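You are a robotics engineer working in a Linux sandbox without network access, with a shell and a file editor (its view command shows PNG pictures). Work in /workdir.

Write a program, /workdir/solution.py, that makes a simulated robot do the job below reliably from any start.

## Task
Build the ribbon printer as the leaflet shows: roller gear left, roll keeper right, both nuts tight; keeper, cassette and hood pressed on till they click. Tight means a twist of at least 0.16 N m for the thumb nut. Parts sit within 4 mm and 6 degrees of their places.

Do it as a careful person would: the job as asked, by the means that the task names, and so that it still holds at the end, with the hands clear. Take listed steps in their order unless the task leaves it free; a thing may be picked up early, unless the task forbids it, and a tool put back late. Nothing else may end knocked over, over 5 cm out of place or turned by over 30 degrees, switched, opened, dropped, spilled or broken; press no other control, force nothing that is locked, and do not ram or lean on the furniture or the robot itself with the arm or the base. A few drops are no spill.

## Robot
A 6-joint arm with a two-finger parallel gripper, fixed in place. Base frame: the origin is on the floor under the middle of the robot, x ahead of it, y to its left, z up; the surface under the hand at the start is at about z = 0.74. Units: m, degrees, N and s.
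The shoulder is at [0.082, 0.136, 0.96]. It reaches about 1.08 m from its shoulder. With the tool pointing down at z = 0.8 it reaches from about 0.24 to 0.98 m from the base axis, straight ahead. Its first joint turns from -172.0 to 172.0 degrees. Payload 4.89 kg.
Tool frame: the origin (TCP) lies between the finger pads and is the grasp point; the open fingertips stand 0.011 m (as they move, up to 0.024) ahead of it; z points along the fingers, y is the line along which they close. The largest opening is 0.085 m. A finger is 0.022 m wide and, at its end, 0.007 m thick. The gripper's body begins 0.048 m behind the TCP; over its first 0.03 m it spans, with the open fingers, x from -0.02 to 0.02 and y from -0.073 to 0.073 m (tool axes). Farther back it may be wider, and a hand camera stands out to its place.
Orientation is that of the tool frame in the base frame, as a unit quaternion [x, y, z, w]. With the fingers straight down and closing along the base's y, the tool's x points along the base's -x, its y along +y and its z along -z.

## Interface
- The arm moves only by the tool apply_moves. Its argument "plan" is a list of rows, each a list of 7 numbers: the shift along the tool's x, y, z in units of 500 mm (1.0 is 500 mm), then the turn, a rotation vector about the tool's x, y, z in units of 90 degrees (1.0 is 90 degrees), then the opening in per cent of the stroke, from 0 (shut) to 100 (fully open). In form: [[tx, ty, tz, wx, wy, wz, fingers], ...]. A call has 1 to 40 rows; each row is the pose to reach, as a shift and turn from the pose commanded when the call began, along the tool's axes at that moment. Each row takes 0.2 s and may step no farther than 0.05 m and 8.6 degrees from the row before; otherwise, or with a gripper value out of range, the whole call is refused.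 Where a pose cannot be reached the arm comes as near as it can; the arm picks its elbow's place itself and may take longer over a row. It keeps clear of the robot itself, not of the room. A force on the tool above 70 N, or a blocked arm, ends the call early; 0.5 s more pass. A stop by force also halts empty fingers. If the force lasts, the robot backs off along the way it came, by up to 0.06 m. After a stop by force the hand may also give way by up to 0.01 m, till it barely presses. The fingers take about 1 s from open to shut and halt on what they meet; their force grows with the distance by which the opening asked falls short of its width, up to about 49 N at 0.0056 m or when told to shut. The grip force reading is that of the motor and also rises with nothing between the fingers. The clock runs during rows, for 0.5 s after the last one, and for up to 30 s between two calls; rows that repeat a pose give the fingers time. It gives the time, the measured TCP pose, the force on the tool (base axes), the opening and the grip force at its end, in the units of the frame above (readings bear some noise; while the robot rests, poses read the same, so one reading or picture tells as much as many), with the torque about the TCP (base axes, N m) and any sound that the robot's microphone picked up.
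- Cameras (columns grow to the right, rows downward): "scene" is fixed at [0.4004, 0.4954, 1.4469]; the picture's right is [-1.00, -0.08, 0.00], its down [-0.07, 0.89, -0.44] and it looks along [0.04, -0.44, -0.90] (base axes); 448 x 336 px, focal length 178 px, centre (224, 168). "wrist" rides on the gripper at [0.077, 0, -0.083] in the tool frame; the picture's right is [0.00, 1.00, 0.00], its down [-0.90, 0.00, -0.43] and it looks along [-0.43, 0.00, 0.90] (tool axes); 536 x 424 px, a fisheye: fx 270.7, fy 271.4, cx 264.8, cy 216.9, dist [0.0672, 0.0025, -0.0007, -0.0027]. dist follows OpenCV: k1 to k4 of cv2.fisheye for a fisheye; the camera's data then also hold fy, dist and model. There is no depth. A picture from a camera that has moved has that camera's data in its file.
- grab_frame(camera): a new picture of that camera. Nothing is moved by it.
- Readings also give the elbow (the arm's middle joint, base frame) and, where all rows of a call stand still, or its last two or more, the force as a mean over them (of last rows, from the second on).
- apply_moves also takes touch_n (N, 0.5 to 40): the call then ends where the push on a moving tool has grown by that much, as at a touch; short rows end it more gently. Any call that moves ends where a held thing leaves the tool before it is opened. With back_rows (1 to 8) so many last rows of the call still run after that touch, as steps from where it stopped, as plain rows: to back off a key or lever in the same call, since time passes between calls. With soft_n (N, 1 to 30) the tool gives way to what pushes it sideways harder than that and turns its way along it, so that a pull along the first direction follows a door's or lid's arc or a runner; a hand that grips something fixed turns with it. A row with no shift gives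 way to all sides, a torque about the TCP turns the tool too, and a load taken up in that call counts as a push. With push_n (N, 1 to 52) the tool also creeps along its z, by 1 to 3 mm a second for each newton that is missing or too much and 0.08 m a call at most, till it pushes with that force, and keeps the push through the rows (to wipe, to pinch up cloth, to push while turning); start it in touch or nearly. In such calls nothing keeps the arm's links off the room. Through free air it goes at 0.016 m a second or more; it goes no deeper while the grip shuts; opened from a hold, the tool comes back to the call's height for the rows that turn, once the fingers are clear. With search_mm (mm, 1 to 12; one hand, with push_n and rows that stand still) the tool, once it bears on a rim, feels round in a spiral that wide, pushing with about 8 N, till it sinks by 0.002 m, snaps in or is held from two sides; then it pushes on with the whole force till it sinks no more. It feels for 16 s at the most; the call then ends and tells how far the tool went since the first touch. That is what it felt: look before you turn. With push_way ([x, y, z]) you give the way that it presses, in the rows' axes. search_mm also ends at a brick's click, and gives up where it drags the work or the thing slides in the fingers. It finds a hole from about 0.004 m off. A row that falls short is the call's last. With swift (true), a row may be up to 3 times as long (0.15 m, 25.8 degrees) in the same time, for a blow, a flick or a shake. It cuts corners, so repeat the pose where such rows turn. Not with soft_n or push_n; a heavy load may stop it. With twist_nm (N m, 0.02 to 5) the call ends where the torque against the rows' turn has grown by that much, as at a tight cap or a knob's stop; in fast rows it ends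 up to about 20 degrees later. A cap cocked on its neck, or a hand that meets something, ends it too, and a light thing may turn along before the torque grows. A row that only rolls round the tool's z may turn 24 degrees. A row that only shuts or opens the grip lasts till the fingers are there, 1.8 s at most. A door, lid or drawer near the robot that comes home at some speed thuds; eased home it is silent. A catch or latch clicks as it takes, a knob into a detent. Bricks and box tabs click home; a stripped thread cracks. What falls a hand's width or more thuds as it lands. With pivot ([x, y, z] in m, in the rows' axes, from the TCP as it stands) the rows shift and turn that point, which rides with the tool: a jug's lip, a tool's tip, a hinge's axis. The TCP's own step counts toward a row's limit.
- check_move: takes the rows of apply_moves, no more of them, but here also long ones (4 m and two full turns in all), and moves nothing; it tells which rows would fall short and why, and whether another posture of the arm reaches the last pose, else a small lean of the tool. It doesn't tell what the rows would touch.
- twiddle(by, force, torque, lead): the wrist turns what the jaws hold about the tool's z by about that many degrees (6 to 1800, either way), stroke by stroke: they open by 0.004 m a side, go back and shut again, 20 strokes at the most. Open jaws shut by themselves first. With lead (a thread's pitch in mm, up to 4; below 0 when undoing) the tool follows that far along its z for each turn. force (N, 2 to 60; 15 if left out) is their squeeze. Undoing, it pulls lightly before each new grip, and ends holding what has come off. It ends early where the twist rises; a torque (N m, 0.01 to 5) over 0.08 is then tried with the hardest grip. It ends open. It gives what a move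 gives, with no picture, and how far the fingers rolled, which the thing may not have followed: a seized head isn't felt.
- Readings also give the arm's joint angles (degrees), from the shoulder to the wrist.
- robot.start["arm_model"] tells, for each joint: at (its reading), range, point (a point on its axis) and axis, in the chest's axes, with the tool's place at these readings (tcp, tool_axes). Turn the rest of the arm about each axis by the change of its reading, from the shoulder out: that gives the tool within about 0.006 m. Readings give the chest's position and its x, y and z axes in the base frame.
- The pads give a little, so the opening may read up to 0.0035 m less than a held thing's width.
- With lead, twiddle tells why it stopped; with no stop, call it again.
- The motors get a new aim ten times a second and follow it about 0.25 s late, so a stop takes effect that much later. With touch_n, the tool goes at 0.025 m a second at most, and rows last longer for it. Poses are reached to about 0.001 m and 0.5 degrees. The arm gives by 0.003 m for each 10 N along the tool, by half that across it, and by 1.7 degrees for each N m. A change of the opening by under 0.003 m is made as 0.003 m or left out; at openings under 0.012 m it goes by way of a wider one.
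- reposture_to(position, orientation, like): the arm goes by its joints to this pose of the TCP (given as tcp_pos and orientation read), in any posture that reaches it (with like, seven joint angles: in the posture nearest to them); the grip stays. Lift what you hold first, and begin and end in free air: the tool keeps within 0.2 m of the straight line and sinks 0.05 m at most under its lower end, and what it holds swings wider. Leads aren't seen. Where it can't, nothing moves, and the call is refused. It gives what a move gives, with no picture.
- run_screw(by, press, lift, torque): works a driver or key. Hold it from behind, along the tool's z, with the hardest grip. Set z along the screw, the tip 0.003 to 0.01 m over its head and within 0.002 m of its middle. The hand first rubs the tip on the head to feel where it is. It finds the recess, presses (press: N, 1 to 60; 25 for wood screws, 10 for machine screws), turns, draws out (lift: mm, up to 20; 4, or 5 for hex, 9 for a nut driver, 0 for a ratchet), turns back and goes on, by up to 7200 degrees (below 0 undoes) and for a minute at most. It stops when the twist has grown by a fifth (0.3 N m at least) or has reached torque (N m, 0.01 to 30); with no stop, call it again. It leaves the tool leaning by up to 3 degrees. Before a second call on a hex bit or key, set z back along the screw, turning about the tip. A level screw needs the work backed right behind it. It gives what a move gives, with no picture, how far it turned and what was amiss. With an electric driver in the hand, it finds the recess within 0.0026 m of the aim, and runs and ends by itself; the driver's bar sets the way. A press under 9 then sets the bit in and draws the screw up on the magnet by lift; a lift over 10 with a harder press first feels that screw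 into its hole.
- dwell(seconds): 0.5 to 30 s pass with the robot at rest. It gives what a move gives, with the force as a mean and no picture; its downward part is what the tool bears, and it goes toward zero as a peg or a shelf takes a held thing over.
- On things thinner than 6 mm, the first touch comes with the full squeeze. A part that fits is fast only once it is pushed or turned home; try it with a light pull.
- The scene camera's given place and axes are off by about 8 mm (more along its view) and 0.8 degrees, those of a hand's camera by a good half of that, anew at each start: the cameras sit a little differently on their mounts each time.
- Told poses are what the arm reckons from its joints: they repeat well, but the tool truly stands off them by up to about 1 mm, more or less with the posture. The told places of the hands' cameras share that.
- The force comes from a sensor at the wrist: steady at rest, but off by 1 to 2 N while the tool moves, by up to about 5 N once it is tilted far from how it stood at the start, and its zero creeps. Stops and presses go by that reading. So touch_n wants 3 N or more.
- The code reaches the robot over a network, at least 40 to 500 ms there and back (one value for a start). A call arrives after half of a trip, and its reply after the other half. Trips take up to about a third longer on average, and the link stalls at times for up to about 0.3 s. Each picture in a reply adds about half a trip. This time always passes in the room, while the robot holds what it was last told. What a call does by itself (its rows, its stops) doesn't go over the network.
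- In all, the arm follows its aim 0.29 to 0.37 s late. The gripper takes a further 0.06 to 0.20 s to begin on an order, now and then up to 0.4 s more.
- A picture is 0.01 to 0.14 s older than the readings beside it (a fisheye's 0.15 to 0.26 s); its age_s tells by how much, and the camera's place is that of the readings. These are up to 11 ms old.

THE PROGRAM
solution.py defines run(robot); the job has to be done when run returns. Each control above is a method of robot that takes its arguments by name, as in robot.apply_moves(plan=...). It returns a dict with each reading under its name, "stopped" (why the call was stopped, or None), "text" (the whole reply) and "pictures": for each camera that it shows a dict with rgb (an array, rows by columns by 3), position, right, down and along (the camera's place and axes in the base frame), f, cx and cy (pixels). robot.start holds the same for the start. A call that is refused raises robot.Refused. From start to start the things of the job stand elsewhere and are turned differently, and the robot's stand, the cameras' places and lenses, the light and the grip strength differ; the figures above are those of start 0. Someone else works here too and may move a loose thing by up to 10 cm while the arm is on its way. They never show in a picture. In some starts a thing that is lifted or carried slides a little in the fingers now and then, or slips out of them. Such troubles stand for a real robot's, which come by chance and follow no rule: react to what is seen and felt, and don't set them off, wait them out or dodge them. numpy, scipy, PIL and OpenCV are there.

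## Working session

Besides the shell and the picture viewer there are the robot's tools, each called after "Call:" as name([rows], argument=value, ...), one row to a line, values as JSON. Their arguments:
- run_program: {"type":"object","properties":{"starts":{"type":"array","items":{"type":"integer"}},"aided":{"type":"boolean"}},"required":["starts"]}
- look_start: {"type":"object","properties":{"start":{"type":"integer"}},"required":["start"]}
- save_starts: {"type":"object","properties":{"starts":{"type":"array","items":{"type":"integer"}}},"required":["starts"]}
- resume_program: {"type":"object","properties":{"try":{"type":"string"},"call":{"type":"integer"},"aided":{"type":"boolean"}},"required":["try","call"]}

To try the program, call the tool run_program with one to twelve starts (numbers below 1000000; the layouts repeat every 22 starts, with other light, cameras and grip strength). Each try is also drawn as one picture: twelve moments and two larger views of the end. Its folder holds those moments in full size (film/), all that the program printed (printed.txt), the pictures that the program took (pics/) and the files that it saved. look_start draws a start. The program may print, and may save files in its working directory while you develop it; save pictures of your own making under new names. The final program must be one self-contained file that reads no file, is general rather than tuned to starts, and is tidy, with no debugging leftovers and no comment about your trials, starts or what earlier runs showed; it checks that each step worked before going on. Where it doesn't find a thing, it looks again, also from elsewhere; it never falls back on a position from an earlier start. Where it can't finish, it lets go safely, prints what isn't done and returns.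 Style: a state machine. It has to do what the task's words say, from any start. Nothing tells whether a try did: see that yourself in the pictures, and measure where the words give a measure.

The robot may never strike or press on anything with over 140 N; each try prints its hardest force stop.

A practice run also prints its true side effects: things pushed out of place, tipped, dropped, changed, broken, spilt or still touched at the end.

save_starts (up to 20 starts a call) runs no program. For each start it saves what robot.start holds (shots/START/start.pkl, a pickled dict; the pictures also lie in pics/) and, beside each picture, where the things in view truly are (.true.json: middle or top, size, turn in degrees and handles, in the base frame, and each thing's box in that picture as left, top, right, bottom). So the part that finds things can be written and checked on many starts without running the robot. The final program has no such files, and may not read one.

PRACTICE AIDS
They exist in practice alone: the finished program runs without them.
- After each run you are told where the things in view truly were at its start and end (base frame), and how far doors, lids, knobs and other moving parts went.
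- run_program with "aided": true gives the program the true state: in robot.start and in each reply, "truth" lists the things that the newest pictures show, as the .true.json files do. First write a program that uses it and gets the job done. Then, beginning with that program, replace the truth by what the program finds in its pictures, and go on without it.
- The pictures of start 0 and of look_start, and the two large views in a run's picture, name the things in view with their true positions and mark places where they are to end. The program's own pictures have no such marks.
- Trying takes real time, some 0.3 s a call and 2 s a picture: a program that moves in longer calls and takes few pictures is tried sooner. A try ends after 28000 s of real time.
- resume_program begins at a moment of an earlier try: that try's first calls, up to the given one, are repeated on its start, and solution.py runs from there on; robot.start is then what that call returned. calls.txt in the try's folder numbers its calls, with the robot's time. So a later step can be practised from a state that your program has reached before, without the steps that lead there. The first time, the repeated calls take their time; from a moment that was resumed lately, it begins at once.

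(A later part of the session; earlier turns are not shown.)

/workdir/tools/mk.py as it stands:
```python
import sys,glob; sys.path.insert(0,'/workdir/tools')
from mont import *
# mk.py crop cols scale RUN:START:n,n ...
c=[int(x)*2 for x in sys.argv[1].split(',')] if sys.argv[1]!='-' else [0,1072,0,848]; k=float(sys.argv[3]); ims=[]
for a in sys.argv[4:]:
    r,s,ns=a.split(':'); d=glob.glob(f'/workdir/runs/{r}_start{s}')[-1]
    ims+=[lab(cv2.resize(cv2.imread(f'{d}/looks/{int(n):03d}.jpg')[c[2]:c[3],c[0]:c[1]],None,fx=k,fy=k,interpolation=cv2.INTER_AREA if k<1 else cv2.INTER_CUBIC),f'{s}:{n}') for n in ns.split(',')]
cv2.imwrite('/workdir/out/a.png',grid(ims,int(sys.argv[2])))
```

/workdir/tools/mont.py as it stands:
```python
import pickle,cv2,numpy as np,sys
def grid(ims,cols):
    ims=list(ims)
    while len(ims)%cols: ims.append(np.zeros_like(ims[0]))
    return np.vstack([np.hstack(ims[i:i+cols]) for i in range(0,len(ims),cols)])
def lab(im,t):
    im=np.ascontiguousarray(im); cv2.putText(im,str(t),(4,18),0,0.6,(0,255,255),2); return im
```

```bash
cd /workdir; cat dev/h_scene.py dev/g_arm.py dev/j_jobs.py
```

```text
# ---------------------------------------------------------------- the table and what stands on it

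def squared(T):
    """The same round part, turned about its axis so that its y axis is level."""
    level = np.cross(UP, T[:3, 2])
    return pose(tool_axes(T[:3, 2], level), T[:3, 3]) if np.linalg.norm(level) > 0.2 else T


def nearest_alike(name, goal, T):
    """Of the poses that put the part at the goal, the one that is nearest to its pose T."""
    if is_round(name):
        axis = np.cross(T[:3, 2], goal[:3, 2])
        return pose(turn(axis, angle_between(T[:3, 2], goal[:3, 2])) @ T[:3, :3], goal[:3, 3])
    turns = (0, 180) if kind_of(name) in HALF_TURN_ALIKE else (0,)
    return min((goal @ pose(turn(UP, t)) for t in turns), key=lambda G: apart(G, T)[1])


@functools.lru_cache(maxsize=None)
def hand_points(opening_mm):
    """Points on the hand, and how much room each of them wants."""
    pieces = hand_shape(opening_mm).pieces
    tip = fingertip(opening_mm * MM)
    fingers = Solid(*[p for p in pieces if p[2][2] > tip / MM - 50]).skin(6 * MM)
    points = np.vstack([fingers, Solid(*[p for p in pieces if p[2][2] <= tip / MM - 50]).skin(13 * MM)])
    return points, np.interp(tip - points[:, 2], (0.03, 0.05, 0.09), (0, 2 * MM, 6 * MM))


@functools.lru_cache(maxsize=None)
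def skin_of(kind):
    return SHAPES[kind].skin(8 * MM)


class Scene:
    """Where things are, and how much room they leave."""

    CELL, SPAN, CLUTTER_HEIGHT, BACKDROP = 0.005, 1.25, 0.032, 0.06

    def __init__(self, model, table):
        self.model, self.table = model, table
        self.poses, self.bases = {}, {}
        self.grid = plan_grid(model.base * (1, 1, 0), self.SPAN, self.CELL)
        self.bare = np.zeros(self.grid.shape[:2], bool)
        self.seen = np.zeros(self.grid.shape[:2], bool)
        self.to_clutter = np.ones(self.grid.shape[:2])

    def middle(self, name):
        return apply(self.poses[name], shape_of(name).centre)

    def put(self, name, T):
        """Notes a thing's pose; what is fitted to it moves along."""
        for rider in [rider for rider, base in self.bases.items() if base == name]:
            self.put(rider, T @ inverse(self.poses[name]) @ self.poses[rider])
        self.poses[name] = T

    def move(self, name, T):
        """Notes a thing's pose; what it is fitted to slides along, unless the thing has come off."""
        if name in self.bases:
            change = nearest_alike(name, T, self.poses[name]) @ inverse(self.poses[name])
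            before, after = self.middle(name), apply(change, self.middle(name))
            if change[2, 2] > 0.99 and abs(after[2] - before[2]) < 0.008:
                slide = flat_pose((*after[:2], before[2]), bearing(change[:3, 0])) @ pose(p=-before)
                self.move(self.bases[name], slide @ self.poses[self.bases[name]])
                return
            del self.bases[name]
        self.put(name, T)

    def remove(self, name):
        self.poses.pop(name, None)
        self.bases.pop(name, None)

    def blockers(self, *skip):
        return [(shape_of(name), T) for name, T in self.poses.items() if name not in skip + ("leaflet",)]

    def chart(self, views):
        """Notes where these pictures show bare table, and where something unknown lies."""
        for view in views:
            ground = self.grid + UP * self.table
            pixels = view.project(ground)
            shown = view.shows(pixels) & (np.linalg.norm(ground - view.eye, axis=2) < 2.3 * (view.eye[2] - self.table))
            shown[shown] = unhidden(view, ground[shown], self.blockers())
            self.bare |= shown & (view.sample("wood", pixels) > 0.3)
            self.seen |= shown
        unknown = ndimage.binary_opening(self.seen & ~self.bare, np.ones((3, 3)))
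        self.to_clutter = ndimage.distance_transform_edt(~unknown) * self.CELL

    def cells(self, points):
        index = np.rint((points[:, :2] - self.grid[0, 0, :2]) / self.CELL).astype(int)
        return tuple(np.clip(index, 0, len(self.grid) - 1).T)

    def novelty(self, view, name):
        """For every fourth pixel: how much more it looks like the named thing than like what is known to be there."""
        pixels = np.dstack(np.mgrid[2:PICTURE_SIZE[0]:4, 2:PICTURE_SIZE[1]:4][::-1])
        rays = view.lens.rays(pixels.reshape(-1, 2)) @ view.camera[:3, :3].T
        nearest = (view.eye[2] - self.table) / np.maximum(-rays[:, 2], 0.01)
        ground = self.cells(view.eye + rays * nearest[:, None])
        on_table = ndimage.binary_fill_holes(ndimage.binary_closing(self.bare, np.ones((3, 3)), iterations=8))
        expected = np.where(on_table[ground] & (self.to_clutter[ground] > self.CELL), "wood", "clutter")
        for shape, T in self.blockers(name):
            into = inverse(T)
            length, piece, _ = shape.cast(apply(into, view.eye), rays @ into[:3, :3].T)
            expected[length < nearest] = shape.paints[piece[length < nearest]]
            nearest = np.minimum(nearest, length)
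        expected = expected.reshape(pixels.shape[:2])
        known = np.float32(expected == "clutter")
        for paint in set(expected.ravel()) & set(PAINTS):
            known = np.maximum(known, ndimage.maximum_filter(expected == paint, 3) * view.sample(paint, pixels))
        own = np.max([view.sample(paint, pixels) for paint in set(shape_of(name).paints) - {"none", "hole"}], axis=0)
        return np.float32(np.clip(own - known, 0, 1) * view.shows(pixels))

    def blobs(self, views, name, near, within, most=3):
        """Points in space, round this one, at which the pictures agree on something new in the thing's paints."""
        cell = max(3 * MM, within / 60)
        layers = self.table + np.arange(0.005, 0.1, cell)
        grid = plan_grid(vec(near[0], near[1], 0), within, cell).reshape(-1, 1, 3) + np.outer(layers, UP)
        total, count = np.zeros(grid.shape[:2]), np.zeros(grid.shape[:2])
        for view in views:
            size = view.lens.focal[0] / 4 * shape_of(name).radius / (view.eye[2] - self.table)
            pixels = view.project(grid)
            shown = view.shows(pixels)
            total += shown * np.log(0.01 + pick(cv2.GaussianBlur(self.novelty(view, name), (0, 0), size / 3), pixels / 4 - 0.5))
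            count += shown
        merit = np.exp((total + 0.3 * math.log(0.01)) / (count + 0.3))
        found = []
        while len(found) < most and merit.max() > 0.03:
            found.append(grid.reshape(-1, 3)[merit.argmax()])
            merit[np.linalg.norm((grid - found[-1]) * (1, 1, 0.4), axis=2) < shape_of(name).radius + 0.015] = 0
        return found

    def gaps(self, points, skip=(), cap=0.1):
        """The distance of each point from the nearest known thing, up to the cap."""
        gaps = np.full(len(points), cap)
        for name, T in self.poses.items():
            if name in skip:
                continue
            shape, local = shape_of(name), apply(inverse(T), points)
            if name == "leaflet":
                beside = np.minimum(np.abs(local[:, 0]) - shape.high[0] - 5 * MM, local[:, 2] + self.BACKDROP)
                gaps = np.minimum(gaps, np.max([local[:, 2], local[:, 1] - shape.high[1], beside], axis=0) - 3 * MM)
                continue
            near = (np.abs(local - shape.centre) < shape.high - shape.centre + cap).all(axis=1)
            if near.any():
                gaps[near] = np.minimum(gaps[near], shape.distance(local[near]))
        return gaps

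    def room(self, tool, opening, skip=(), load=None):
        """The room to spare round the arm, the hand and its load at this tool pose (below 0: too little)."""
        joints = self.model.joints(tool)
        if joints is None:
            return -1.0
        points, wanted = hand_points(2 * round(opening / MM / 2))
        points = apply(tool, points)
        height = points[:, 2] - self.table
        over_clutter = np.maximum(self.to_clutter[self.cells(points)], height - self.CLUTTER_HEIGHT)
        ground = np.where(wanted > 0, np.minimum(height, over_clutter), 1.0)
        spare = [(np.minimum(self.gaps(points, skip, 0.03), ground) - wanted).min(), 4 * height.min()]
        elbow, first, second = self.model.links(joints)[1][2:5]
        third = backed(tool, self.model.hand)[:3, 3]
        arm = np.array([first, second, third, (first + second) / 2, (second + third) / 2, third + 0.05 * tool[:3, 2],
                        *[first + (elbow - first) * k / 6 for k in range(1, 4)]])
        bulk = np.r_[[0.07] * 3, [0.052] * 6]
        spare.append((np.minimum(self.gaps(arm, skip), arm[:, 2] - self.table - 0.01) - bulk).min())
        if load is not None:
            points = apply(tool, load)
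            spare += [self.gaps(points, skip, 0.03).min(), points[:, 2].min() - self.table]
        return min(spare)

    def open_spots(self, size, near, skip=()):
        """Bare places within easy reach with this much room all round, the nearest first."""
        bare = ndimage.binary_closing(self.bare, np.ones((3, 3)))
        roomy = (ndimage.distance_transform_edt(bare) * self.CELL > size)[::4, ::4]
        spots = self.grid[::4, ::4][roomy] + UP * self.table
        radius = np.linalg.norm((spots - self.model.base)[:, :2], axis=1)
        spots = spots[(radius > 0.42) & (radius < 0.82)]
        spots = spots[self.gaps(spots + UP * 0.01, skip, 0.2) > size]
        chosen = []
        for spot in spots[np.argsort(np.linalg.norm((spots - near)[:, :2], axis=1))]:
            if all(np.linalg.norm(spot - other) > 0.07 for other in chosen):
                chosen.append(spot)
        return chosen

    def route(self, start, goal, opening, load=None, skip=()):
        """Tool poses that lead up, across and down to the goal; a load is carried as low as there is room for."""
        ends = min(self.room(T, opening, skip, load) for T in (start, goal))
        step, lowest = (0.04, 0.14 * (apart(start, goal)[0] > 0.06)) if load is None else (0.03, 0)
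        for height in np.arange(lowest, 0.4, 0.02) + self.table:
            ups = [self._raised(T, height) for T in (start, goal)]
            across = None if ups[0] is None or ups[1] is None else swing(self.model, *ups, step)
            if across is None:
                continue
            wanted = 0.016 if apart(*ups)[0] > 0.03 else min(0.012, ends - 1 * MM)
            rise = straight(start, ups[0], step / 2) if apart(start, ups[0])[0] > 1 * MM else []
            sink = straight(ups[1], goal, step / 2) if apart(goal, ups[1])[0] > 1 * MM else []
            between = [T for A, B in zip([ups[0]] + across, across) for T in straight(A, B, 0.02)]
            if all(self.room(T, opening, skip, load) > wanted for T in between) \
                    and all(self.room(T, opening, skip, load) > min(ends, 0.004) - 1 * MM for T in rise + sink):
                return rise + across + sink
        return None

    def _raised(self, tool, height):
        """The pose lifted to this height, and drawn in if that would be out of reach."""
        lift = max(0.0, height - tool[2, 3])
        inward = unit((self.model.base - tool[:3, 3]) * (1, 1, 0))
        for share in (0, 0.15, 0.4, 0.8):
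            raised = shifted(tool, lift * (UP + share * inward))
            if lift == 0 or self.model.margin(raised) > 0:
                return raised
        return None


# ---------------------------------------------------------------- moving

FULL_OPENING = 0.085


class Trouble(Exception):
    """A step did not go as planned; it counts for as many mishaps as it weighs."""

    def __init__(self, message, weight=1):
        super().__init__(message)
        self.weight = weight


class Arm:
    """The robot's controls, in the frame in which the hand camera's places are told."""

    def __init__(self, robot):
        self.robot = robot
        self.model = Kinematics(robot.start)
        self.lens = Lens(robot.start["pictures"]["wrist"])
        self.offset = np.zeros(3)
        self.heard = []
        self._read(robot.start)
        self.asked = min(self.opening, FULL_OPENING)

    def _read(self, reply):
        self.tool = pose(Rotation.from_quat(reply["orientation"]).as_matrix(), reply["tcp_pos"] + self.offset)
        self.joints = np.array(reply["joint angles"])[self.model.used]
        self.opening = reply["gripper_width"]
        self.force = np.array(reply["ft_force"])
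        self.stopped = reply.get("stopped")
        if reply.get("heard"):
            self.heard.append(str(reply["heard"]))

    def call(self, control, **arguments):
        try:
            reply = getattr(self.robot, control)(**arguments)
        except self.robot.Refused as refusal:
            raise Trouble(f"{control} was refused: {refusal}") from refusal
        self._read(reply)
        return reply

    def follow(self, poses, **options):
        """Runs through these tool poses; tells whether it came to the end of them."""
        grip = float(np.clip(100 * self.asked / FULL_OPENING, 0, 100))
        for first in range(0, len(poses), 40):
            steps = [inverse(self.tool) @ T for T in poses[first:first + 40]]
            rows = [[*(D[:3, 3] / 0.5).tolist(), *(np.degrees(rotvec_of(D[:3, :3])) / 90).tolist(), grip] for D in steps]
            self.call("apply_moves", plan=rows, **options)
            if self.stopped:
                return False
        return True

    def line(self, goal, step=0.02, hold=0, **options):
        return self.follow(straight(self.tool, goal, step) + [goal] * hold, **options)

    def shift(self, offset, step=0.02, hold=0, **options):
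        return self.line(shifted(self.tool, offset), step, hold, **options)

    def grip(self, opening):
        self.asked = float(np.clip(opening, 0, FULL_OPENING))
        self.follow([self.tool])

    def dwell(self):
        self.follow([self.tool] * 3)

    @property
    def downward(self):
        return (self.tool[:3, :3].T @ -UP).tolist()

    @property
    def clicked(self):
        return any("snap" in sound or "click" in sound for sound in self.heard)

    def push_home(self, force):
        """Presses straight down with this force for a moment, and eases off."""
        self.follow([self.tool] * 10, push_n=force, push_way=self.downward)
        self.follow([self.tool] * 5, push_n=2, push_way=self.downward)

    def screw(self, degrees, **options):
        """Turns a nut between the fingers along its thread; gives how far they rolled."""
        return self.call("twiddle", by=degrees, lead=math.copysign(1, degrees), **options).get("fingers rolled", 0)

    def look(self):
        view = View(self.lens, self.robot.grab_frame(camera="wrist")["pictures"]["wrist"], self.opening)
        self.offset = self.offset + view.tool[:3, 3] - self.tool[:3, 3]
        self.tool = view.tool
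        return view


def straight(start, goal, step, angle=6.0):
    """Poses along the straight way from one pose to another, without the first."""
    way, twist = goal[:3, 3] - start[:3, 3], rotvec_of(start[:3, :3].T @ goal[:3, :3])
    n = max(1, math.ceil(np.linalg.norm(way) / step), math.ceil(math.degrees(np.linalg.norm(twist)) / angle))
    return [pose(start[:3, :3] @ rotation(twist * k / n), start[:3, 3] + way * k / n) for k in range(1, n + 1)]


def swing(model, start, goal, step, angle=7.0):
    """Poses along the way on which all joints turn evenly, without the first; None if an end is out of reach."""
    a, b = model.joints(start), model.joints(goal)
    if a is None or b is None:
        return None
    errors = [T[:3, 3] - model.links(q)[0][:3, 3] for T, q in ((start, a), (goal, b))]

    def at(share):
        return shifted(model.links(a + (b - a) * share)[0], errors[0] + (errors[1] - errors[0]) * share)

    coarse = [at(share) for share in np.linspace(0, 1, 9)]
    rows = max(max(np.linalg.norm((B - A)[:3, 3]) / step, apart(A, B)[1] / angle) for A, B in zip(coarse, coarse[1:]))
    n = max(1, math.ceil(8 * rows))
    return [at(k / n) for k in range(1, n)] + [goal]


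def apart(A, B):
    """The distance and the angle between two poses."""
    return np.linalg.norm((B - A)[:3, 3]), math.degrees(np.linalg.norm(rotvec_of(A[:3, :3].T @ B[:3, :3])))


def backed(tool, distance):
    return shifted(tool, -distance * tool[:3, 2])


def lean_of(tool):
    return angle_between(tool[:3, 2], -UP)


# ---------------------------------------------------------------- the steps of the leaflet

ALONG_X = turn(vec(0, 1, 0), 90)


class Job:
    """A part, what it goes on and its seat there; all sizes are in millimetres.

    Entry is the height above the seat at which the part first meets anything, and up to the slack it counts as in.
    A push fit has the opening and the height on the part at which fingertips can press it home."""

    def __init__(self, part, base, seat, entry, slack, axes=None, push_fit=None, guide=None):
        self.part, self.base, self.guide = part, base, guide or base
        self.seat, self.entry, self.slack = pose(axes, np.array(seat) * MM), entry * MM, slack * MM
        self.push_fit = push_fit and np.array(push_fit) * MM


JOBS = [
    Job("spindle", "block", (0, 0, 4), 24, 2.5),
    Job("roller", "body", (0, -68.85, 31.2), 17, 2.5, ALONG_X),
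    Job("head", "body", (0, -80.2, 45), 23, 2),
    Job("nut 1", "body", (-STUD[0], STUD[1], 56), 12, 7),
    Job("nut 2", "body", (STUD[0], STUD[1], 56), 12, 7),
    Job("cassette", "body", (0, -25.8, 8), 7, 4.2, push_fit=(8, 32)),
    Job("roll", "spindle", (0, 0, 27), 77, 3.5),
    Job("keeper", "spindle", (0, 0, 77), 27, 5, push_fit=(28, 3), guide="roll"),
    Job("reel", "body", (-52, 48.2, 43.9), 19, 3, ALONG_X),
    Job("hood", "body", (0, 50.6, 45), 28, 13, push_fit=(22, 35)),
]
```

```bash
cd /workdir; cat dev/k_watch.py; cat dev/a_head.py dev/d_parts.py
```

```text
# ---------------------------------------------------------------- keeping track of things

THINGS = ("body", "roller", "head", "nut 1", "nut 2", "cassette", "spindle", "roll", "keeper", "hood", "block")
CERTAIN, SURE, FAIR, LIKELY, FAINT = 0.6, 0.45, 0.38, 0.3, 0.2
LOOKING = 0.07


class Watcher:
    """Moves the hand about the table and keeps the scene up to date from its camera."""

    def __init__(self, robot):
        self.arm = Arm(robot)
        self.scene = Scene(self.arm.model, 0.74)
        self.planner = Planner(self.scene)
        self.held = self.grasp = self.first_grasp = self.first_down = self.illusion = None
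        self.lost, self.barren = {}, collections.defaultdict(list)

    # Getting about

    @property
    def load(self):
        return None if self.held is None else apply(self.grasp, skin_of(kind_of(self.held)))

    def go(self, goal, opening=None):
        """Travels to a tool pose along a clear way and comes to rest there."""
        arm = self.arm
        path = self.scene.route(arm.tool, goal, max(arm.opening, opening or 0), self.load)
        if path is None:
            raise Trouble("there is no clear way for the hand")
        arm.asked = arm.asked if opening is None else opening
        if not arm.follow(path + [goal] * 3):
            raise Trouble(f"the arm was stopped on its way ({arm.stopped})")

    def viewpoints(self, point, height=0.115):
        return self.planner.viewpoints(point, LOOKING if self.held is None else self.arm.opening, self.load, height)

    def look_at(self, point, skip=0, height=0.115):
        """A picture of this point from above; skipping the handiest viewpoints gives another side."""
        choices = self.viewpoints(point, height)
        if not choices:
            raise Trouble("there is no place to look from")
        self.go(choices[skip % len(choices)][1], LOOKING if self.held is None else None)
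        return self.arm.look()

    def touch_table(self):
        """Feels for the table's height at a bare spot."""
        arm, scene = self.arm, self.scene
        for spot in scene.open_spots(0.035, scene.middle("body")):
            tool = pose(tool_down(bearing(spot - arm.model.base) + 180), spot + UP * (fingertip(0) + 0.025))
            if scene.room(shifted(tool, -0.02 * UP), 0.03) < 0.004:
                continue
            self.go(tool, 0.0)
            arm.look()
            touched = not arm.shift(-0.04 * UP, 0.003, touch_n=4)
            height = arm.tool[2, 3] - fingertip(0)
            arm.shift(0.04 * UP)
            if touched and abs(height - scene.table) < 0.012:
                return height
        raise Trouble("the table wasn't felt")

    # Things on the table

    def hiding(self, view, name):
        """All that may hide the named thing in this picture."""
        carried = [] if self.held in (name, None) else [(shape_of(self.held), view.tool @ self.grasp)]
        return self.scene.blockers(name) + carried

    def fit(self, name, views, T, spread=None):
        """A thing's pose near T as these pictures show it, and a score from 0 to 1."""
        shape, blockers = shape_of(name), self.hiding(views[-1], name)
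        propped = name == "spindle" and T[2, 2] < 0.98
        free = spread or ((5, 5, 3, 4, 4, 5) if propped else (5, 5, 0.7, 0, 0, 4))
        F, support = refine(views, shape, T, free, blockers=blockers)
        likes = np.array([resemblance(view, shape, F, blockers=blockers, on_wood=False) for view in views])[..., 0]
        if spread is None and not propped:
            F[2, 3] = T[2, 3]
        return F, support * np.average(likes[:, 0], weights=likes[:, 1] + 1e-6)

    def sightings(self, name, view, near, within):
        """Where the picture may show this thing, and not its twin or a known likeness, the likeliest first."""
        scene = self.scene
        twins = [scene.middle(other) for other in scene.poses if other != name and kind_of(other) == kind_of(name)]
        twins += self.barren[name]
        hints = []
        if name == "block" and "spindle" in scene.poses and scene.poses["spindle"][2, 2] > 0.98:
            hints = [vec(*scene.middle("spindle")[:2], scene.table)]
        found = sightings(view, kind_of(name), scene.table, near, within, self.hiding(view, name), hints)
        return sorted([(score, T) for score, T in found
                       if all(np.linalg.norm(apply(T, shape_of(name).centre) - twin) > 0.018 for twin in twins)],
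                      key=lambda f: -f[0])

    def relocate(self, name, view, within=0.15):
        """Updates where a thing is from this picture; tells whether it was found there."""
        scene = self.scene
        T, score = self.fit(name, [view], scene.poses[name])
        found = score > SURE or (score > FAINT and apart(T, scene.poses[name])[0] < 2.5 * MM)
        if score < CERTAIN and within and name not in scene.bases:
            for rival, there in self.sightings(name, view, scene.middle(name), within)[:1]:
                if rival > max(FAIR, score + 0.1 * found):
                    T, found = there, True
        if found:
            scene.move(name, T)
        return found

    def glance(self, view, name):
        """Notes any other loose thing that this picture shows to have been moved."""
        scene = self.scene
        for other in [other for other in THINGS if other in scene.poses and other not in (name, *scene.bases)]:
            if not best_views([view], scene.middle(other)) or np.linalg.norm(view.eye - scene.middle(other)) > 0.35:
                continue
            if self.fit(other, [view], scene.poses[other])[1] < 0.15:
                for score, T in self.sightings(other, view, scene.middle(other), 0.12)[:1]:
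                    if score > SURE:
                        scene.move(other, T)

    def tumbled_fits(self, name, views, point):
        """Poses of any kind near this point, each with its score: for a part that may have fallen."""
        scene, fits = self.scene, []
        for middle in scene.blobs(views, name, point, 0.06, 1):
            for guess in any_poses(views, kind_of(name), middle, self.hiding(views[-1], name)):
                T, score = self.fit(name, views, guess, (4, 4, 4, 10, 10, 10))
                skin = apply(T, skin_of(kind_of(name)))
                sunk = -np.percentile(np.minimum(scene.gaps(skin, (name,)), skin[:, 2] - scene.table), 5)
                fits.append((T, score - 0.04 - max(0.0, sunk - 2 * MM) / 0.02))
        return fits

    def examine(self, name, point):
        """Looks closely at a place, from several sides unless one leaves no doubt; notes the thing if it is there."""
        may_tumble = name in self.lost and kind_of(name) in RESTS
        views, found = [], []
        if not self.viewpoints(point):
            self.barren[name].append(point)
            return False
        for skip in (0, 3, 4)[:2 + may_tumble]:
            views.append(self.look_at(point, skip))
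            found += self.sightings(name, views[-1], point, 0.07)[:2]
            if name != "spindle" and not may_tumble and found and found[0][0] > CERTAIN:
                break
        guesses = [T for _, T in found] + ([self.scene.poses[name]] if name in self.scene.poses else [])
        T, score = max((self.fit(name, views, T) for T in guesses), key=lambda f: f[1], default=(None, 0))
        if may_tumble:
            rival, better = max(self.tumbled_fits(name, views, point), key=lambda f: f[1], default=(None, 0))
            if better > score:
                distance, angle = (1, 0) if T is None else apart(nearest_alike(name, rival, T), T)
                T, score = T if distance < 3 * MM and angle < 6 else rival, better
        if score < (LIKELY if may_tumble else FAIR):
            self.barren[name] += [point] * (score < FAINT)
            return False
        self.scene.move(name, T)
        self.lost.pop(name, None)
        self.barren.pop(name, None)
        return True

    def sweep(self, names, radius):
        """Pans over the table until it has shown these things; notes them and gives the pictures and the scores."""
        scene, base = self.scene, self.arm.model.base * (1, 1, 0)
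        views, scores = [], dict.fromkeys(names, 0.0)
        first = bearing(self.arm.tool[:3, 3] - base)

        def look(angle):
            tool = pose(tool_down(angle + 180), base + heading(angle) * radius + UP * (scene.table + 0.33))
            self.go(tool, FULL_OPENING if self.held is None else None)
            views.append(self.arm.look())
            for name in sorted((name for name in names if scores[name] < CERTAIN), key=scores.get):
                for score, T in self.sightings(name, views[-1], views[-1].eye, 0.55)[:1]:
                    if score > max(scores[name], LIKELY):
                        scores[name] = score
                        scene.move(name, T)
            return views[-1]

        def table_ahead(view, angle, way):
            fan = np.array([np.outer(np.arange(0.45, 1.0, 0.02), heading(angle + way * more)) for more in (14, 24, 34)])
            pixels = view.project(base + UP * scene.table + fan)
            return ((view.sample("wood", pixels) > 0.4) & view.shows(pixels)).sum()

        middle = look(first)
        for way in sorted((1, -1), key=lambda w: -table_ahead(middle, first, w)):
            view = middle
            for angle in first + way * 22 * np.arange(1, 6):
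                body_ahead = "body" in names and "body" in scene.poses \
                    and way * wrap(bearing(scene.middle("body") - base) - angle) > -24
                if abs(angle) > 140 or table_ahead(view, angle - way * 22, way) < 5 \
                        or (min(scores.values()) > SURE and not body_ahead):
                    break
                view = look(angle)
        return views, scores

    def lose(self, name):
        """Notes that a thing has to be looked for, round the place where it was, before it is used again."""
        self.lost[name] = self.scene.middle(name) if name in self.scene.poses else None

    def search(self, name):
        """Finds a lost thing: first round its last place, then all over the table."""
        scene, place = self.scene, self.lost[name]
        place = None if place is None else vec(*place[:2], scene.table)
        if place is not None and self.viewpoints(place, 0.22):
            views = [self.look_at(place, skip, 0.22) for skip in (0, 3)]
            if any(self.examine(name, point) for point in self.leads(name, views, place, 0.3)):
                return
        for radius in (0.6, 0.8, 0.45):
            views = self.sweep([name], radius)[0]
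            if any(self.examine(name, point) for point in self.leads(name, views, scene.middle("body"), 0.7)):
                return
        self.barren.pop(name, None)
        raise Trouble(f"the {name} wasn't found", weight=5)

    def leads(self, name, views, near, within):
        """Points at which a closer look may show the thing, the likeliest first."""
        scene = self.scene
        seen = sorted([(score, apply(T, shape_of(name).centre)) for view in views
                       for score, T in self.sightings(name, view, near, within)], key=lambda f: -f[0])
        points = [point for score, point in seen if score > FAIR]
        points += scene.blobs(views, name, near, within) if kind_of(name) in RESTS else []
        if name in scene.poses:
            still_there = self.fit(name, views, scene.poses[name])[1] > FAINT
            points.insert(0 if still_there else len(points), scene.middle(name))
        points += [point for score, point in seen if score > FAINT]
        chosen = []
        for point in points:
            if all(np.linalg.norm((point - other)[:2]) > 0.04 for other in chosen + self.barren[name]):
                chosen.append(point)
        return chosen[:4]

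    # The thing in the hand

    def fit_held(self, view, guess, wide=False):
        """How the held part seems to sit in the fingers, near this guess, and a score from 0 to about 1."""
        shape, level = shape_of(self.held), tool_axes(-UP, view.tool[:3, 1])
        spread, reaches = ((3, 1, 4, 1.5, 8, 1.5), (14, 9, 5, 3)) if wide else ((0.7, 1, 1.5, 0.7, 1, 0.7), (4, 3, 2, 2))
        T, support = refine([view], shape, view.tool @ guess, spread, level, apply(view.tool, (0, 0, 0.015)), reaches)
        return inverse(view.tool) @ T, support * (0.4 + resemblance(view, shape, T, on_wood=False)[0][0]) / 1.2

    def note_grasp(self, name, view):
        """Takes a thing out of the scene and into the hand, and learns how far its picture misleads there."""
        self.held, self.first_down = name, self.arm.downward
        self.grasp = self.first_grasp = inverse(view.tool) @ self.scene.poses[name]
        self.illusion = inverse(self.fit_held(view, self.grasp)[0]) @ self.grasp
        self.scene.remove(name)

    def note_squaring(self, name, view):
        """Notes how far the closing fingers have turned a part that they took askew."""
        T, closing = self.scene.poses[name], bearing(view.tool[:3, 1])
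        middle = self.scene.middle(name)
        between = middle + view.tool[:3, 1] * (view.tool[:3, 1] @ (view.tool[:3, 3] - middle))
        askew = wrap(closing - bearing(T[:3, 1]), 180)
        guesses = [flat_pose(between, askew * share) @ shifted(T, -middle) for share in np.linspace(0, 1, 7)]
        self.scene.put(name, max((self.fit(name, [view], guess) for guess in guesses), key=lambda f: f[1])[0])

    def gauge_grasp(self, view):
        """Measures how the held part sits in the fingers, where it may have slid or swung; tells whether it shows."""
        ways = [self.arm.downward] + [self.first_down] * (angle_between(self.arm.downward, self.first_down) > 20)
        slid = [shifted(self.first_grasp, slide * MM * vec(*way)) for way in ways for slide in (-6, -3, 3, 6, 9, 12, 15)]
        swung = [self.fit_held(view, guess, wide=True)[0] @ self.illusion for guess in [self.first_grasp] + slid[1::2]]
        guesses = [(self.first_grasp, 0)] + [(guess, 0.05) for guess in slid] + [(guess, 0.09) for guess in swung]
        fits = [(*self.fit_held(view, guess), doubt) for guess, doubt in guesses]
        seeming, score, doubt = max(fits, key=lambda f: f[1] - f[2])
        self.grasp = seeming @ self.illusion
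        if doubt:
            self.first_grasp = self.grasp
        return score > LIKELY


def best_views(views, point):
    """Those pictures that show the point, the one with the nearest and steepest look at it first."""
    shown = [view for view in views if view.shows(view.project(point + plan_grid(np.zeros(3), 0.015, 0.015))).all()]
    return sorted(shown, key=lambda view: np.linalg.norm((view.eye - point) * (2, 2, 1)))
import collections
import functools
import itertools
import math

import cv2
import numpy as np
from scipy import ndimage
from scipy.spatial.transform import Rotation

MM = 1e-3
UP = np.array([0.0, 0.0, 1.0])


# ---------------------------------------------------------------- geometry

def vec(*values):
    return np.array(values, float)


def unit(v):
    v = np.asarray(v, float)
    return v / (np.linalg.norm(v) + 1e-12)


def heading(degrees):
    return vec(math.cos(math.radians(degrees)), math.sin(math.radians(degrees)), 0)


def bearing(v):
    return math.degrees(math.atan2(v[1], v[0]))


def wrap(degrees, period=360.0):
    return (degrees + period / 2) % period - period / 2


def angle_between(a, b):
    return math.degrees(math.acos(np.clip(unit(a) @ unit(b), -1, 1)))


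def rotation(rotvec):
    return cv2.Rodrigues(np.asarray(rotvec, float))[0]


def turn(axis, degrees):
    return rotation(unit(axis) * math.radians(degrees))


def rotvec_of(R):
    return Rotation.from_matrix(R).as_rotvec()


def pose(R=None, p=(0, 0, 0)):
    T = np.eye(4)
    if R is not None:
        T[:3, :3] = R
    T[:3, 3] = p
    return T


def inverse(T):
    return pose(T[:3, :3].T, -T[:3, :3].T @ T[:3, 3])


def apply(T, points):
    return np.asarray(points, float) @ T[:3, :3].T + T[:3, 3]


def shifted(T, offset):
    return pose(T[:3, :3], T[:3, 3] + offset)


def flat_pose(p, yaw):
    return pose(turn(UP, yaw), p)


def tool_axes(along, closing):
    """Tool orientation from the way the fingers point and the line on which they close."""
    z = unit(along)
    y = unit(closing - z * (z @ closing))
    return np.column_stack([np.cross(y, z), y, z])


def tool_down(camera_side):
    """Fingers straight down, with the hand camera standing out toward this bearing."""
    return tool_axes(-UP, heading(camera_side - 90))


# ---------------------------------------------------------------- the kit

def body_pieces():
    pieces = [box("shell", (-60, 60), (-105, 105), (2, 8)),
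              box("shell", (-60, 60), (99, 105), (2, 45)),
              box("shell", (-60, 60), (-105, -99), (2, 33.7))]
    for s in (-1, 1):
        x = (42 * s, 54 * s)
        pieces += [box("shell", (54 * s, 60 * s), (-105, 105), (2, 45)),
                   box("dark", x, (-98.7, -72.5), (8, 45)), box("dark", x, (-72.5, -65.2), (8, 28.2)),
                   box("dark", x, (-65.2, -56), (8, 45)),
                   box("dark", x, (32.3, 42.5), (8, 57.8)), box("dark", x, (42.5, 53.9), (8, 39)),
                   box("dark", x, (53.9, 64.1), (8, 57.8)),
                   rod("steel", 2.8, (45, 67.5), STUD[0] * s, STUD[1]),
                   rod("dark", 2.8, (8, 50), 53.55 * s, 2.65), rod("dark", 2.8, (8, 50), 53.55 * s, 98.75),
                   box("dark", (28.6 * s, 33 * s), (-45.8, -5.8), (8, 15)),
                   box("dark", (-33, 33), (-25.8 + 16.8 * s, -25.8 + 20 * s), (8, 15))]
    return pieces


STUD = (46.9, -88.0)
SHAPES = {
    "body": Solid(*body_pieces()),
    "roller": Solid(rod("red", 8.9, (-30, 33.5)), rod("white", 10, (-39.3, -33.2)), rod("steel", 3, (-52, 52))),
    "rest": Solid(box("wood", (-54, 54), (-20, 20), (0, 4)),
                  box("wood", (-53, -44), (-12, 12), (4, 22)), box("wood", (44, 53), (-12, 12), (4, 22))),
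    "head": Solid(box("steel", (-56, 56), (-17.85, 17.85), (0, 11)), box("green", (-30, 30), (6, 16), (10.95, 11.05)),
                  *[spot("hole", 3.2, z, x, -7.8) for x in (-47, 47) for z in (0, 11)]),
    "nut": Solid(rod("brass", 11.5, (4, 15)), rod("brass", 7, (0, 4)), spot("hole", 2.8, 15), spot("hole", 2.8, 0)),
    "cassette": Solid(box("blue", (-27.5, 27.5), (-15.75, 15.75), (0, 32)),
                      *[spot("hub", 8, 32, x) for x in (-14, 14)],
                      *[spot("white", 2.9, 32, x, proud=0.1) for x in (-14, 14)]),
    "block": Solid(box("wood", (-45, 45), (-45, 45), (0, 28)), spot("hole", 5.75, 28)),
    "spindle": Solid(rod("dark", 4.9, (0, 24)), rod("dark", 29, (24, 27)), rod("dark", 12, (27, 75)),
                     rod("dark", 4.9, (75, 104))),
    "roll": Solid(rod("paper", 27, (0, 49.6)), spot("hole", 12.7, 49.6), spot("hole", 12.7, 0)),
    "keeper": Solid(rod("teal", 29, (0, 3)), rod("teal", 11, (3, 14)), spot("hole", 5.25, 14), spot("hole", 5.25, 0)),
    "reel": Solid(rod("dark", 4.9, (0, 104)), rod("dark", 29, (24, 27)), rod("paper", 27, (27, 76.6)),
                  rod("teal", 29, (77, 80)), rod("teal", 11, (80, 91))),
    "hood": Solid(box("none", (-60, 60), (-54.5, 54.5), (0, 34.8)), box("glass", (-59.4, 59.4), (-53.9, 53.9), (34.8, 35)),
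                  box("dark", (-22, 22), (-6.9, 6.9), (35, 49))),
    "leaflet": Solid(box("white", (-210, 210), (0, 328), (-0.1, 0))),
}
HALF_TURN_ALIKE = ("cassette", "hood")


def kind_of(name):
    return name.split()[0]


def shape_of(name):
    return SHAPES[kind_of(name)]


def is_round(name):
    return shape_of(name).round.all()


def fingertip(opening):
    """How far the fingertips stand ahead of the TCP at this opening."""
    return float(np.interp(opening / MM, (0, 12, 25, 40, 60, 85), (24.1, 24.4, 24.2, 22.7, 18.9, 11.2))) * MM


@functools.lru_cache(maxsize=None)
def hand_shape(opening_mm):
    """The gripper with its camera, in the tool frame."""
    h, t = opening_mm / 2, fingertip(opening_mm * MM) / MM
    pieces = [box("hand", (-20, 20), (-30, 30), (-100, -48)), rod("hand", 37.5, (-205, -95)),
              box("hand", (-55, -35), (-15, 15), (-122, -80)), box("camera", (68, 100), (-13, 13), (-112, -82))]
    for s in (-1, 1):
        pieces += [box("pad", (-11, 11), (s * h, s * (h + 7.5)), (t - 37.5, t)),
                   box("hand", (-8, 8), (s * (h + 7), s * (h + 13)), (t - 38, t - 8)),
                   box("hand", (-14, 14), (s * h, s * (h + 30)), (t - 55, t - 38)),
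                   box("hand", (-20, 20), (s * h, s * min(73, h + 45)), (t - 75, t - 50)),
                   box("hand", (-20, 20), (s * 20, s * 68), (-95, t - 70))]
    return Solid(*pieces)
```

```bash
cd /workdir; cat tools/run.py; cat dev/z_debug.py; cat dev/t_early.py; cat tools/build.sh; cat dev/states.txt
```

```text
# exec(open('tools/run.py').read()); v,d=lk('011_start9',3)
import sys,time,pickle,re; sys.path.insert(0,'/workdir/tools')
import glob as _g
exec(''.join(open(f).read() for f in sorted(_g.glob('/workdir/dev/[a-l]_*.py')))+open('/workdir/tools/truthpose.py').read())
from mont import *
np.set_printoptions(suppress=True,linewidth=200,precision=3)
_L={}
def rundir(r): return sorted(_g.glob(f'/workdir/runs/{r}*'))[-1]
def lk(r,n,fix='own',lens=None):
    d=pickle.load(open(f'{rundir(r)}/looks/{n:03d}.pkl','rb')); p=dict(d['pic']); p['rgb']=cv2.imdecode(p['rgb'],1)
    if lens is None:
        lens=Lens(p); F=d['fix'] if isinstance(fix,str) else fix
        if F is not None and not np.allclose(F,np.eye(4)): lens.correct(F)
    return View(lens,p,d['w']),d
def draw(v,items,k=2,mask=False,crop=None):
    im=np.clip(255*(np.maximum(v.rgb,0)/255.)**0.8,0,255).astype(np.uint8)[...,::-1].copy()
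    if mask: im[~v.lens.clear_pixels(v.opening),0]=160
    im=cv2.resize(im,None,fx=k,fy=k,interpolation=cv2.INTER_CUBIC)
    for sh,T,*c in items:
        eye=apply(inverse(T),v.eye); P=sh.edges(eye,max(1*MM,min(sh.radius/8,np.linalg.norm(eye)/70)))[0]
        for u in (v.project(apply(T,P))+0.5)*k-0.5: cv2.circle(im,(int(u[0]*16),int(u[1]*16)),10,c[0] if c else (0,0,255),-1,cv2.LINE_AA,4)
    if crop: im=im[crop[2]*k:crop[3]*k,crop[0]*k:crop[1]*k]
    return im
def truths(d):
    out={}
    for t in d['truth']:
        n,T=truth_pose(t)
        if n and T is not None: out.setdefault(n,[]).append(T)
    return out
def scene_of(r,n):
    """scene as it was at look n (chart rebuilt from the first looks)"""
    s=int(rundir(r).split('start')[-1]); st=pickle.load(open(f'/workdir/shots/{s%22}/start.pkl','rb'))
    v,d=lk(r,n); sc=Scene(Kinematics(st),d['table']); V=[]
    log=open(rundir(r)+'/log.txt').read(); m=len(re.findall(r'^   look',log[:log.index('take_stock')],re.M))
    sc.poses=dict(lk(r,m+1)[1]['poses']); sc.chart([lk(r,k,lens=v.lens)[0] for k in range(1,m)]); sc.poses=dict(d['poses'])
    return sc,Planner(sc)
def mapimg(sc,marks=(),k=3):
    im=np.zeros(sc.bare.shape+(3,),np.uint8)+40; im[sc.seen]=(60,60,160); im[sc.bare]=(120,170,200); im[sc.to_clutter==0]=(0,0,255)
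    im=cv2.resize(im,None,fx=k,fy=k,interpolation=cv2.INTER_NEAREST)
    def px(P): return (((P[:,:2]-sc.grid[0,0,:2])/sc.CELL+0.5)*k)[:,::-1].astype(int)
    for n,T in sc.poses.items():
        for u in px(apply(T,skin_of(kind_of(n)))): cv2.circle(im,tuple(u),0,(200,80,0),-1)
        cv2.putText(im,n,tuple(px(T[None,:3,3])[0]),0,0.4,(0,0,0))
    for p in marks: cv2.circle(im,tuple(px(np.array([p]))[0]),3,(0,255,0),-1)
    c=px(sc.model.base[None])[0]; cv2.circle(im,tuple(c),int(0.92/sc.CELL*k),(255,255,255),1)
    ys,xs=np.nonzero(cv2.resize(sc.bare.astype(np.uint8),None,fx=k,fy=k)); return im[max(0,ys.min()-20):ys.max()+20,max(0,xs.min()-20):xs.max()+20][::-1,::-1].copy()


# ======== debug layer (development only)
import os, time, pickle, traceback
np.set_printoptions(suppress=True, linewidth=200)
_LOG = open("log.txt", "w"); os.makedirs("looks", exist_ok=True)
_D = dict(n=0, t=0.0, b=None, view=None, raw=[], truth={}, calls=0)
def log(*a): _LOG.write(" ".join(map(str, a)) + "\n"); _LOG.flush()
def _r(v, k=1): return "[" + " ".join(f"{x:.{k}f}" for x in np.ravel(v)) + "]"
def _rel(A, B):
    D = inverse(A) @ B; return _r(D[:3, 3] * 1000, 2) + _r(np.degrees(rotvec_of(D[:3, :3])), 1)
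def _flush():
    v, b = _D["view"], _D["b"]
    if v is None or b is None: return
    _D["view"] = None
    im = cv2.resize(np.clip(255 * (np.maximum(v.rgb, 0) / 255.) ** 0.8, 0, 255).astype(np.uint8)[..., ::-1], None, fx=2, fy=2, interpolation=cv2.INTER_CUBIC)
    items = [(n, T, (0, 0, 255)) for n, T in b.scene.poses.items()] + ([(b.held, v.tool @ b.grasp, (0, 255, 255))] if b.held else [])
    for n, T, c in items:
        sh = shape_of(n); eye = apply(inverse(T), v.eye)
        if np.linalg.norm(eye - sh.centre) > 0.7: continue
        P = apply(T, sh.edges(eye, max(1 * MM, min(sh.radius / 8, np.linalg.norm(eye - sh.centre) / 50)))[0]); P = P[unhidden(v, P, b.hiding(v, n))]
        for u in (v.project(P) + 0.5) * 2 - 0.5: cv2.circle(im, (int(u[0] * 16), int(u[1] * 16)), 10, c, -1, cv2.LINE_AA, 4)
    cv2.imwrite(f"looks/{_D['n']:03d}.jpg", im, [1, 88])
_call = Arm.call
def call(self, control, **kw):
    if _D["rep"]["t"] > GUARD[0]: raise RuntimeError("guard: time")
    _flush(); T0 = self.tool; h = len(self.heard); out = _call(self, control, **kw); _D["calls"] += 1
    o = {k: (v if not isinstance(v, list) else _r(v, 2)) for k, v in kw.items() if k != "plan"}; rep = _D["rep"]
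    log(f"   {rep['t']:.0f}s", control[:5], len(kw.get("plan", [])), o or "", "d", _r((self.tool - T0)[:3, 3] * 1000), f"z{(self.tool[2, 3] - 0.74) * 1000:.1f}", *(("F", _r(self.force), "M", _r(rep["wrist_torque"], 2)) if o or self.stopped or np.linalg.norm(self.force) > 5 else ()), f"w{self.opening * 1000:.1f}/{rep['gripper_force']:.0f}",
        (self.stopped or "").split(';')[0][:110].replace('the force on the tool changed by as much as was asked','TOUCH'), self.heard[h:] or "", {k: v for k, v in rep.items() if k not in _KEYS and not k.startswith('stopped')} or "")
    return out
Arm.call = call
_KEYS = {"stopped", "text", "t", "tcp_pos", "orientation", "ft_force", "wrist_torque", "gripper_width", "gripper_force", "joint angles", "elbow", "chest position", "chest axes", "pictures", "truth", "heard", "mean force", "joints allow a turn about the tool's z of"}
_read = Arm._read
def read(self, reply): _D["rep"] = reply; _read(self, reply)
Arm._read = read
class _Spy:
    def __init__(s, robot): s.r = robot
    def __getattr__(s, k): return getattr(s.r, k)
    def grab_frame(s, **kw):
        o = s.r.grab_frame(**kw); _D["pic"] = o["pictures"]["wrist"]; _D["truth"] = o.get("truth") or []; return o
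_look = Arm.look
def look(self):
    _flush(); v = _look(self); _D["n"] += 1; _D["view"] = v; b = _D["b"]; p = dict(_D["pic"]); p["rgb"] = cv2.imencode(".png", p["rgb"])[1]
    pickle.dump(dict(pic=p, w=self.opening, fix=self.lens.fix, poses=dict(b.scene.poses), held=b.held, grasp=b.grasp, table=b.scene.table, truth=_D["truth"]), open(f"looks/{_D['n']:03d}.pkl", "wb"))
    log("   look", _D["n"]); return v
Arm.look = look
_fit = Watcher.fit
def fit(self, name, views, T, *a, **k):
    F, s = _fit(self, name, views, T, *a, **k)
    _D.setdefault("best", []).append((s, bool(a)))
    if not _D.get("quiet"): log(f"     fit {name} {s:.2f}", _rel(T, F))
    return F, s
Watcher.fit = fit
_sweep = Watcher.sweep
def sweep(self, names, radius):
    v, sc = _sweep(self, names, radius); log("     NOTE sweep", len(v), *[f"{k}={x:.2f}" for k, x in sc.items() if x < 0.5]); return v, sc
Watcher.sweep = sweep
_search = Watcher.search
def search(self, name): log("     NOTE search", name, _D["n"]); _search(self, name); log("     NOTE found", _D["n"])
Watcher.search = search
_examine = Watcher.examine
def examine(self, name, point):
    _D["quiet"] = True; _D["best"] = []; ok = _examine(self, name, point); _D["quiet"] = False
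    T = self.scene.poses.get(name); best = sorted(_D["best"], key=lambda f: -f[0])
    log(f"     NOTE ex {_D['n']} {ok}", *([f"up{_r(T[2, :3], 2)} z{(self.scene.middle(name)[2] - self.scene.table) * 1000:.0f}"] if ok else []), f"flat {max([s for s, k in best if not k], default=0):.2f} free {max([s for s, k in best if k], default=0):.2f}"); return ok
Watcher.examine = examine
_glance = Watcher.glance
def glance(self, view, name):
    P = dict(self.scene.poses); _D["quiet"] = True; _glance(self, view, name); _D["quiet"] = False
    for k in P:
        if apart(P[k], self.scene.poses[k])[0] > 0.001: log("     NOTE glance", k, _D["n"], _rel(P[k], self.scene.poses[k]))
Watcher.glance = glance
_ti = Trouble.__init__
def ti(self, m, weight=1):
    _ti(self, m, weight); log("     NOTE !!", _D["n"], m); _D["troubles"] = _D.get("troubles", 0) + (weight if not m.startswith("DROP") else 0)
    if _D["troubles"] >= GUARD[1]: raise RuntimeError("guard: troubles")
GUARD = [2600, 12]
Trouble.__init__ = ti
_gauge = Watcher.gauge_grasp
def gauge(self, view):
    G = self.grasp; ok = _gauge(self, view); D = self.grasp @ inverse(G)
    log(f"     grasp {ok}", _r((apply(self.grasp, shape_of(self.held).centre) - apply(G, shape_of(self.held).centre)) * 1000, 2), _r(np.degrees(rotvec_of(D[:3, :3])))); return ok
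Watcher.gauge_grasp = gauge
_TN = {'printer body': 'body', 'platen roller': 'roller', 'print head': 'head', 'thumb nut': 'nut', 'ribbon cassette': 'cassette', 'spindle block': 'block', 'roll spindle': 'spindle', 'blank label roll': 'roll', 'roll keeper': 'keeper', 'roll hood': 'hood'}
def _truth(kinds):
    out = []; body = [t for t in _D["truth"] if t["name"] == "printer body"]
    for t in _D["truth"]:
        if _TN.get(t["name"]) in kinds:
            c = np.array(t["centre"]); y = t["yaw"]
            if body and np.linalg.norm(c - body[0]["centre"]) < 0.12: c = apply(inverse(flat_pose(np.array(body[0]["centre"]) - UP * 0.034, body[0]["yaw"])), c); y = wrap(y - body[0]["yaw"])
            out.append(f"{_TN[t['name']]} {_r(c * 1000, 0)} yaw {y:.0f} tilt {t['tilt']}")
    return "; ".join(out)
def _wrap(name):
    f = getattr(Builder, name)
    def g(self, *a):
        _D["b"] = self; t0 = time.process_time(); job = self.todo[0] if self.todo else None
        log(f"{name} {job.part if job else ''}", *a)
        try: r = f(self, *a); _flush()
        except (ArithmeticError, LookupError, ValueError): log("     NOTE BUG", traceback.format_exc().replace("\n", "|")[-500:]); print("BUG"); raise
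        if name == "tighten": log(f"     above seat {((self.arm.tool - self.seat @ NUT_GRIP)[2, 3] - 0.035) * 1000:.1f}")
        if name in ("insert", "press") and self.held: log(f"     above seat {self.above_seat * 1000:.1f}")
        if name == "plan" and r == self.reach: log(f"     cost {self.move.cost:.1f} lean {lean_of(self.move.pick):.0f}/{lean_of(self.move.place):.0f} {self.move.hold.use} up{self.move.goal[2, 2]:.1f} open {self.move.opening * 1000:.0f} final {self.final}")
        if name == "feel_table": log("     table", round(self.scene.table, 4), "seat", _r(self.arm.lens.seat[:3, 3] * 1000))
        if name == "verify" and _D["truth"]: log("     TRUTH", _truth((kind_of(job.part),) if job.part != "reel" else ("spindle", "roll", "keeper")))
        if time.process_time() - t0 > 4: log(f"     cpu {time.process_time() - t0:.0f}")
        return r
    g.__name__ = name; setattr(Builder, name, g)
for _n, _f in list(vars(Builder).items()):
    if callable(_f) and _n in STATES: _wrap(_n)
def run(robot):
    b = Builder(_Spy(robot)); _D["b"] = b
    if ONLY: b.todo = [j for j in b.todo if j.part in ONLY]
    try: b.run()
    except Exception: log(traceback.format_exc()); print("CRASH", traceback.format_exc()[-300:])
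    _flush(); log("END", _D["rep"]["t"], "left", [j.part for j in b.todo], _truth(set(_TN.values())))
import builtins; _print = builtins.print
def print(*a):
    if not str(a[0]).startswith("Mishap"): _print(*a)

# ======== practice only: lets each part fall once early in its carry
_carry = Builder.carry; _dropped = set(); _rng = None
GUARD[:] = [3600, 14]
def carry(self):
    global _rng
    _rng = _rng or np.random.default_rng(int(self.arm.lens.focal[0] * 1000) + SEED)
    name = self.job.part; arm = self.arm
    if name in DROP and name not in _dropped and self.final:
        _dropped.add(name)
        goal = self.tool_for(shifted(self.seat, (self.job.entry + CLEARANCE) * UP), self.move.place)
        path = self.scene.route(arm.tool, goal, arm.opening, self.load)
        k = int(_rng.integers(2, max(3, min(len(path) - 2, ROWS)))); w = arm.asked; rows = []
        for i, T in enumerate(path[:k + 3]):
            D = inverse(arm.tool) @ T
            rows.append([*(D[:3, 3] / 0.5).tolist(), *(np.degrees(rotvec_of(D[:3, :3])) / 90).tolist(), 100 * (w if i < k else arm.opening + 0.014) / 0.085])
        arm.call("apply_moves", plan=rows); arm.asked = arm.opening + 0.01; arm.dwell(); arm.grip(w)
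        raise Trouble(f"DROP {k}/{len(path)} z{(arm.tool[2, 3] - 0.74) * 1000:.0f}")
    return _carry(self)
Builder.carry = carry
#!/bin/bash
# build.sh final | build.sh [ONLY list as python]
cd /workdir
cat dev/[a-l]_*.py > solution.py
if [ "$1" != final ]; then
  echo "ONLY = ${1:-None}" >> solution.py
  echo "STATES = '$(cat dev/states.txt)'.split()" >> solution.py
  cat dev/z_debug.py >> solution.py
  [ -n "$2" ] && cat "$2" >> solution.py
fi
python tools/names.py
survey calibrate feel_table take_stock plan reach take carry set_down put_aside align find_guide insert regrip_nut meet_nut tighten press press_on release verify tick_off recover give_up finish
```

```bash
cd /workdir; python tools/mk.py - 3 0.9 022:176:18 022:188:17 022:179:42 022:185:150 022:192:54; ls out/a.png
```

```text
out/a.png
```

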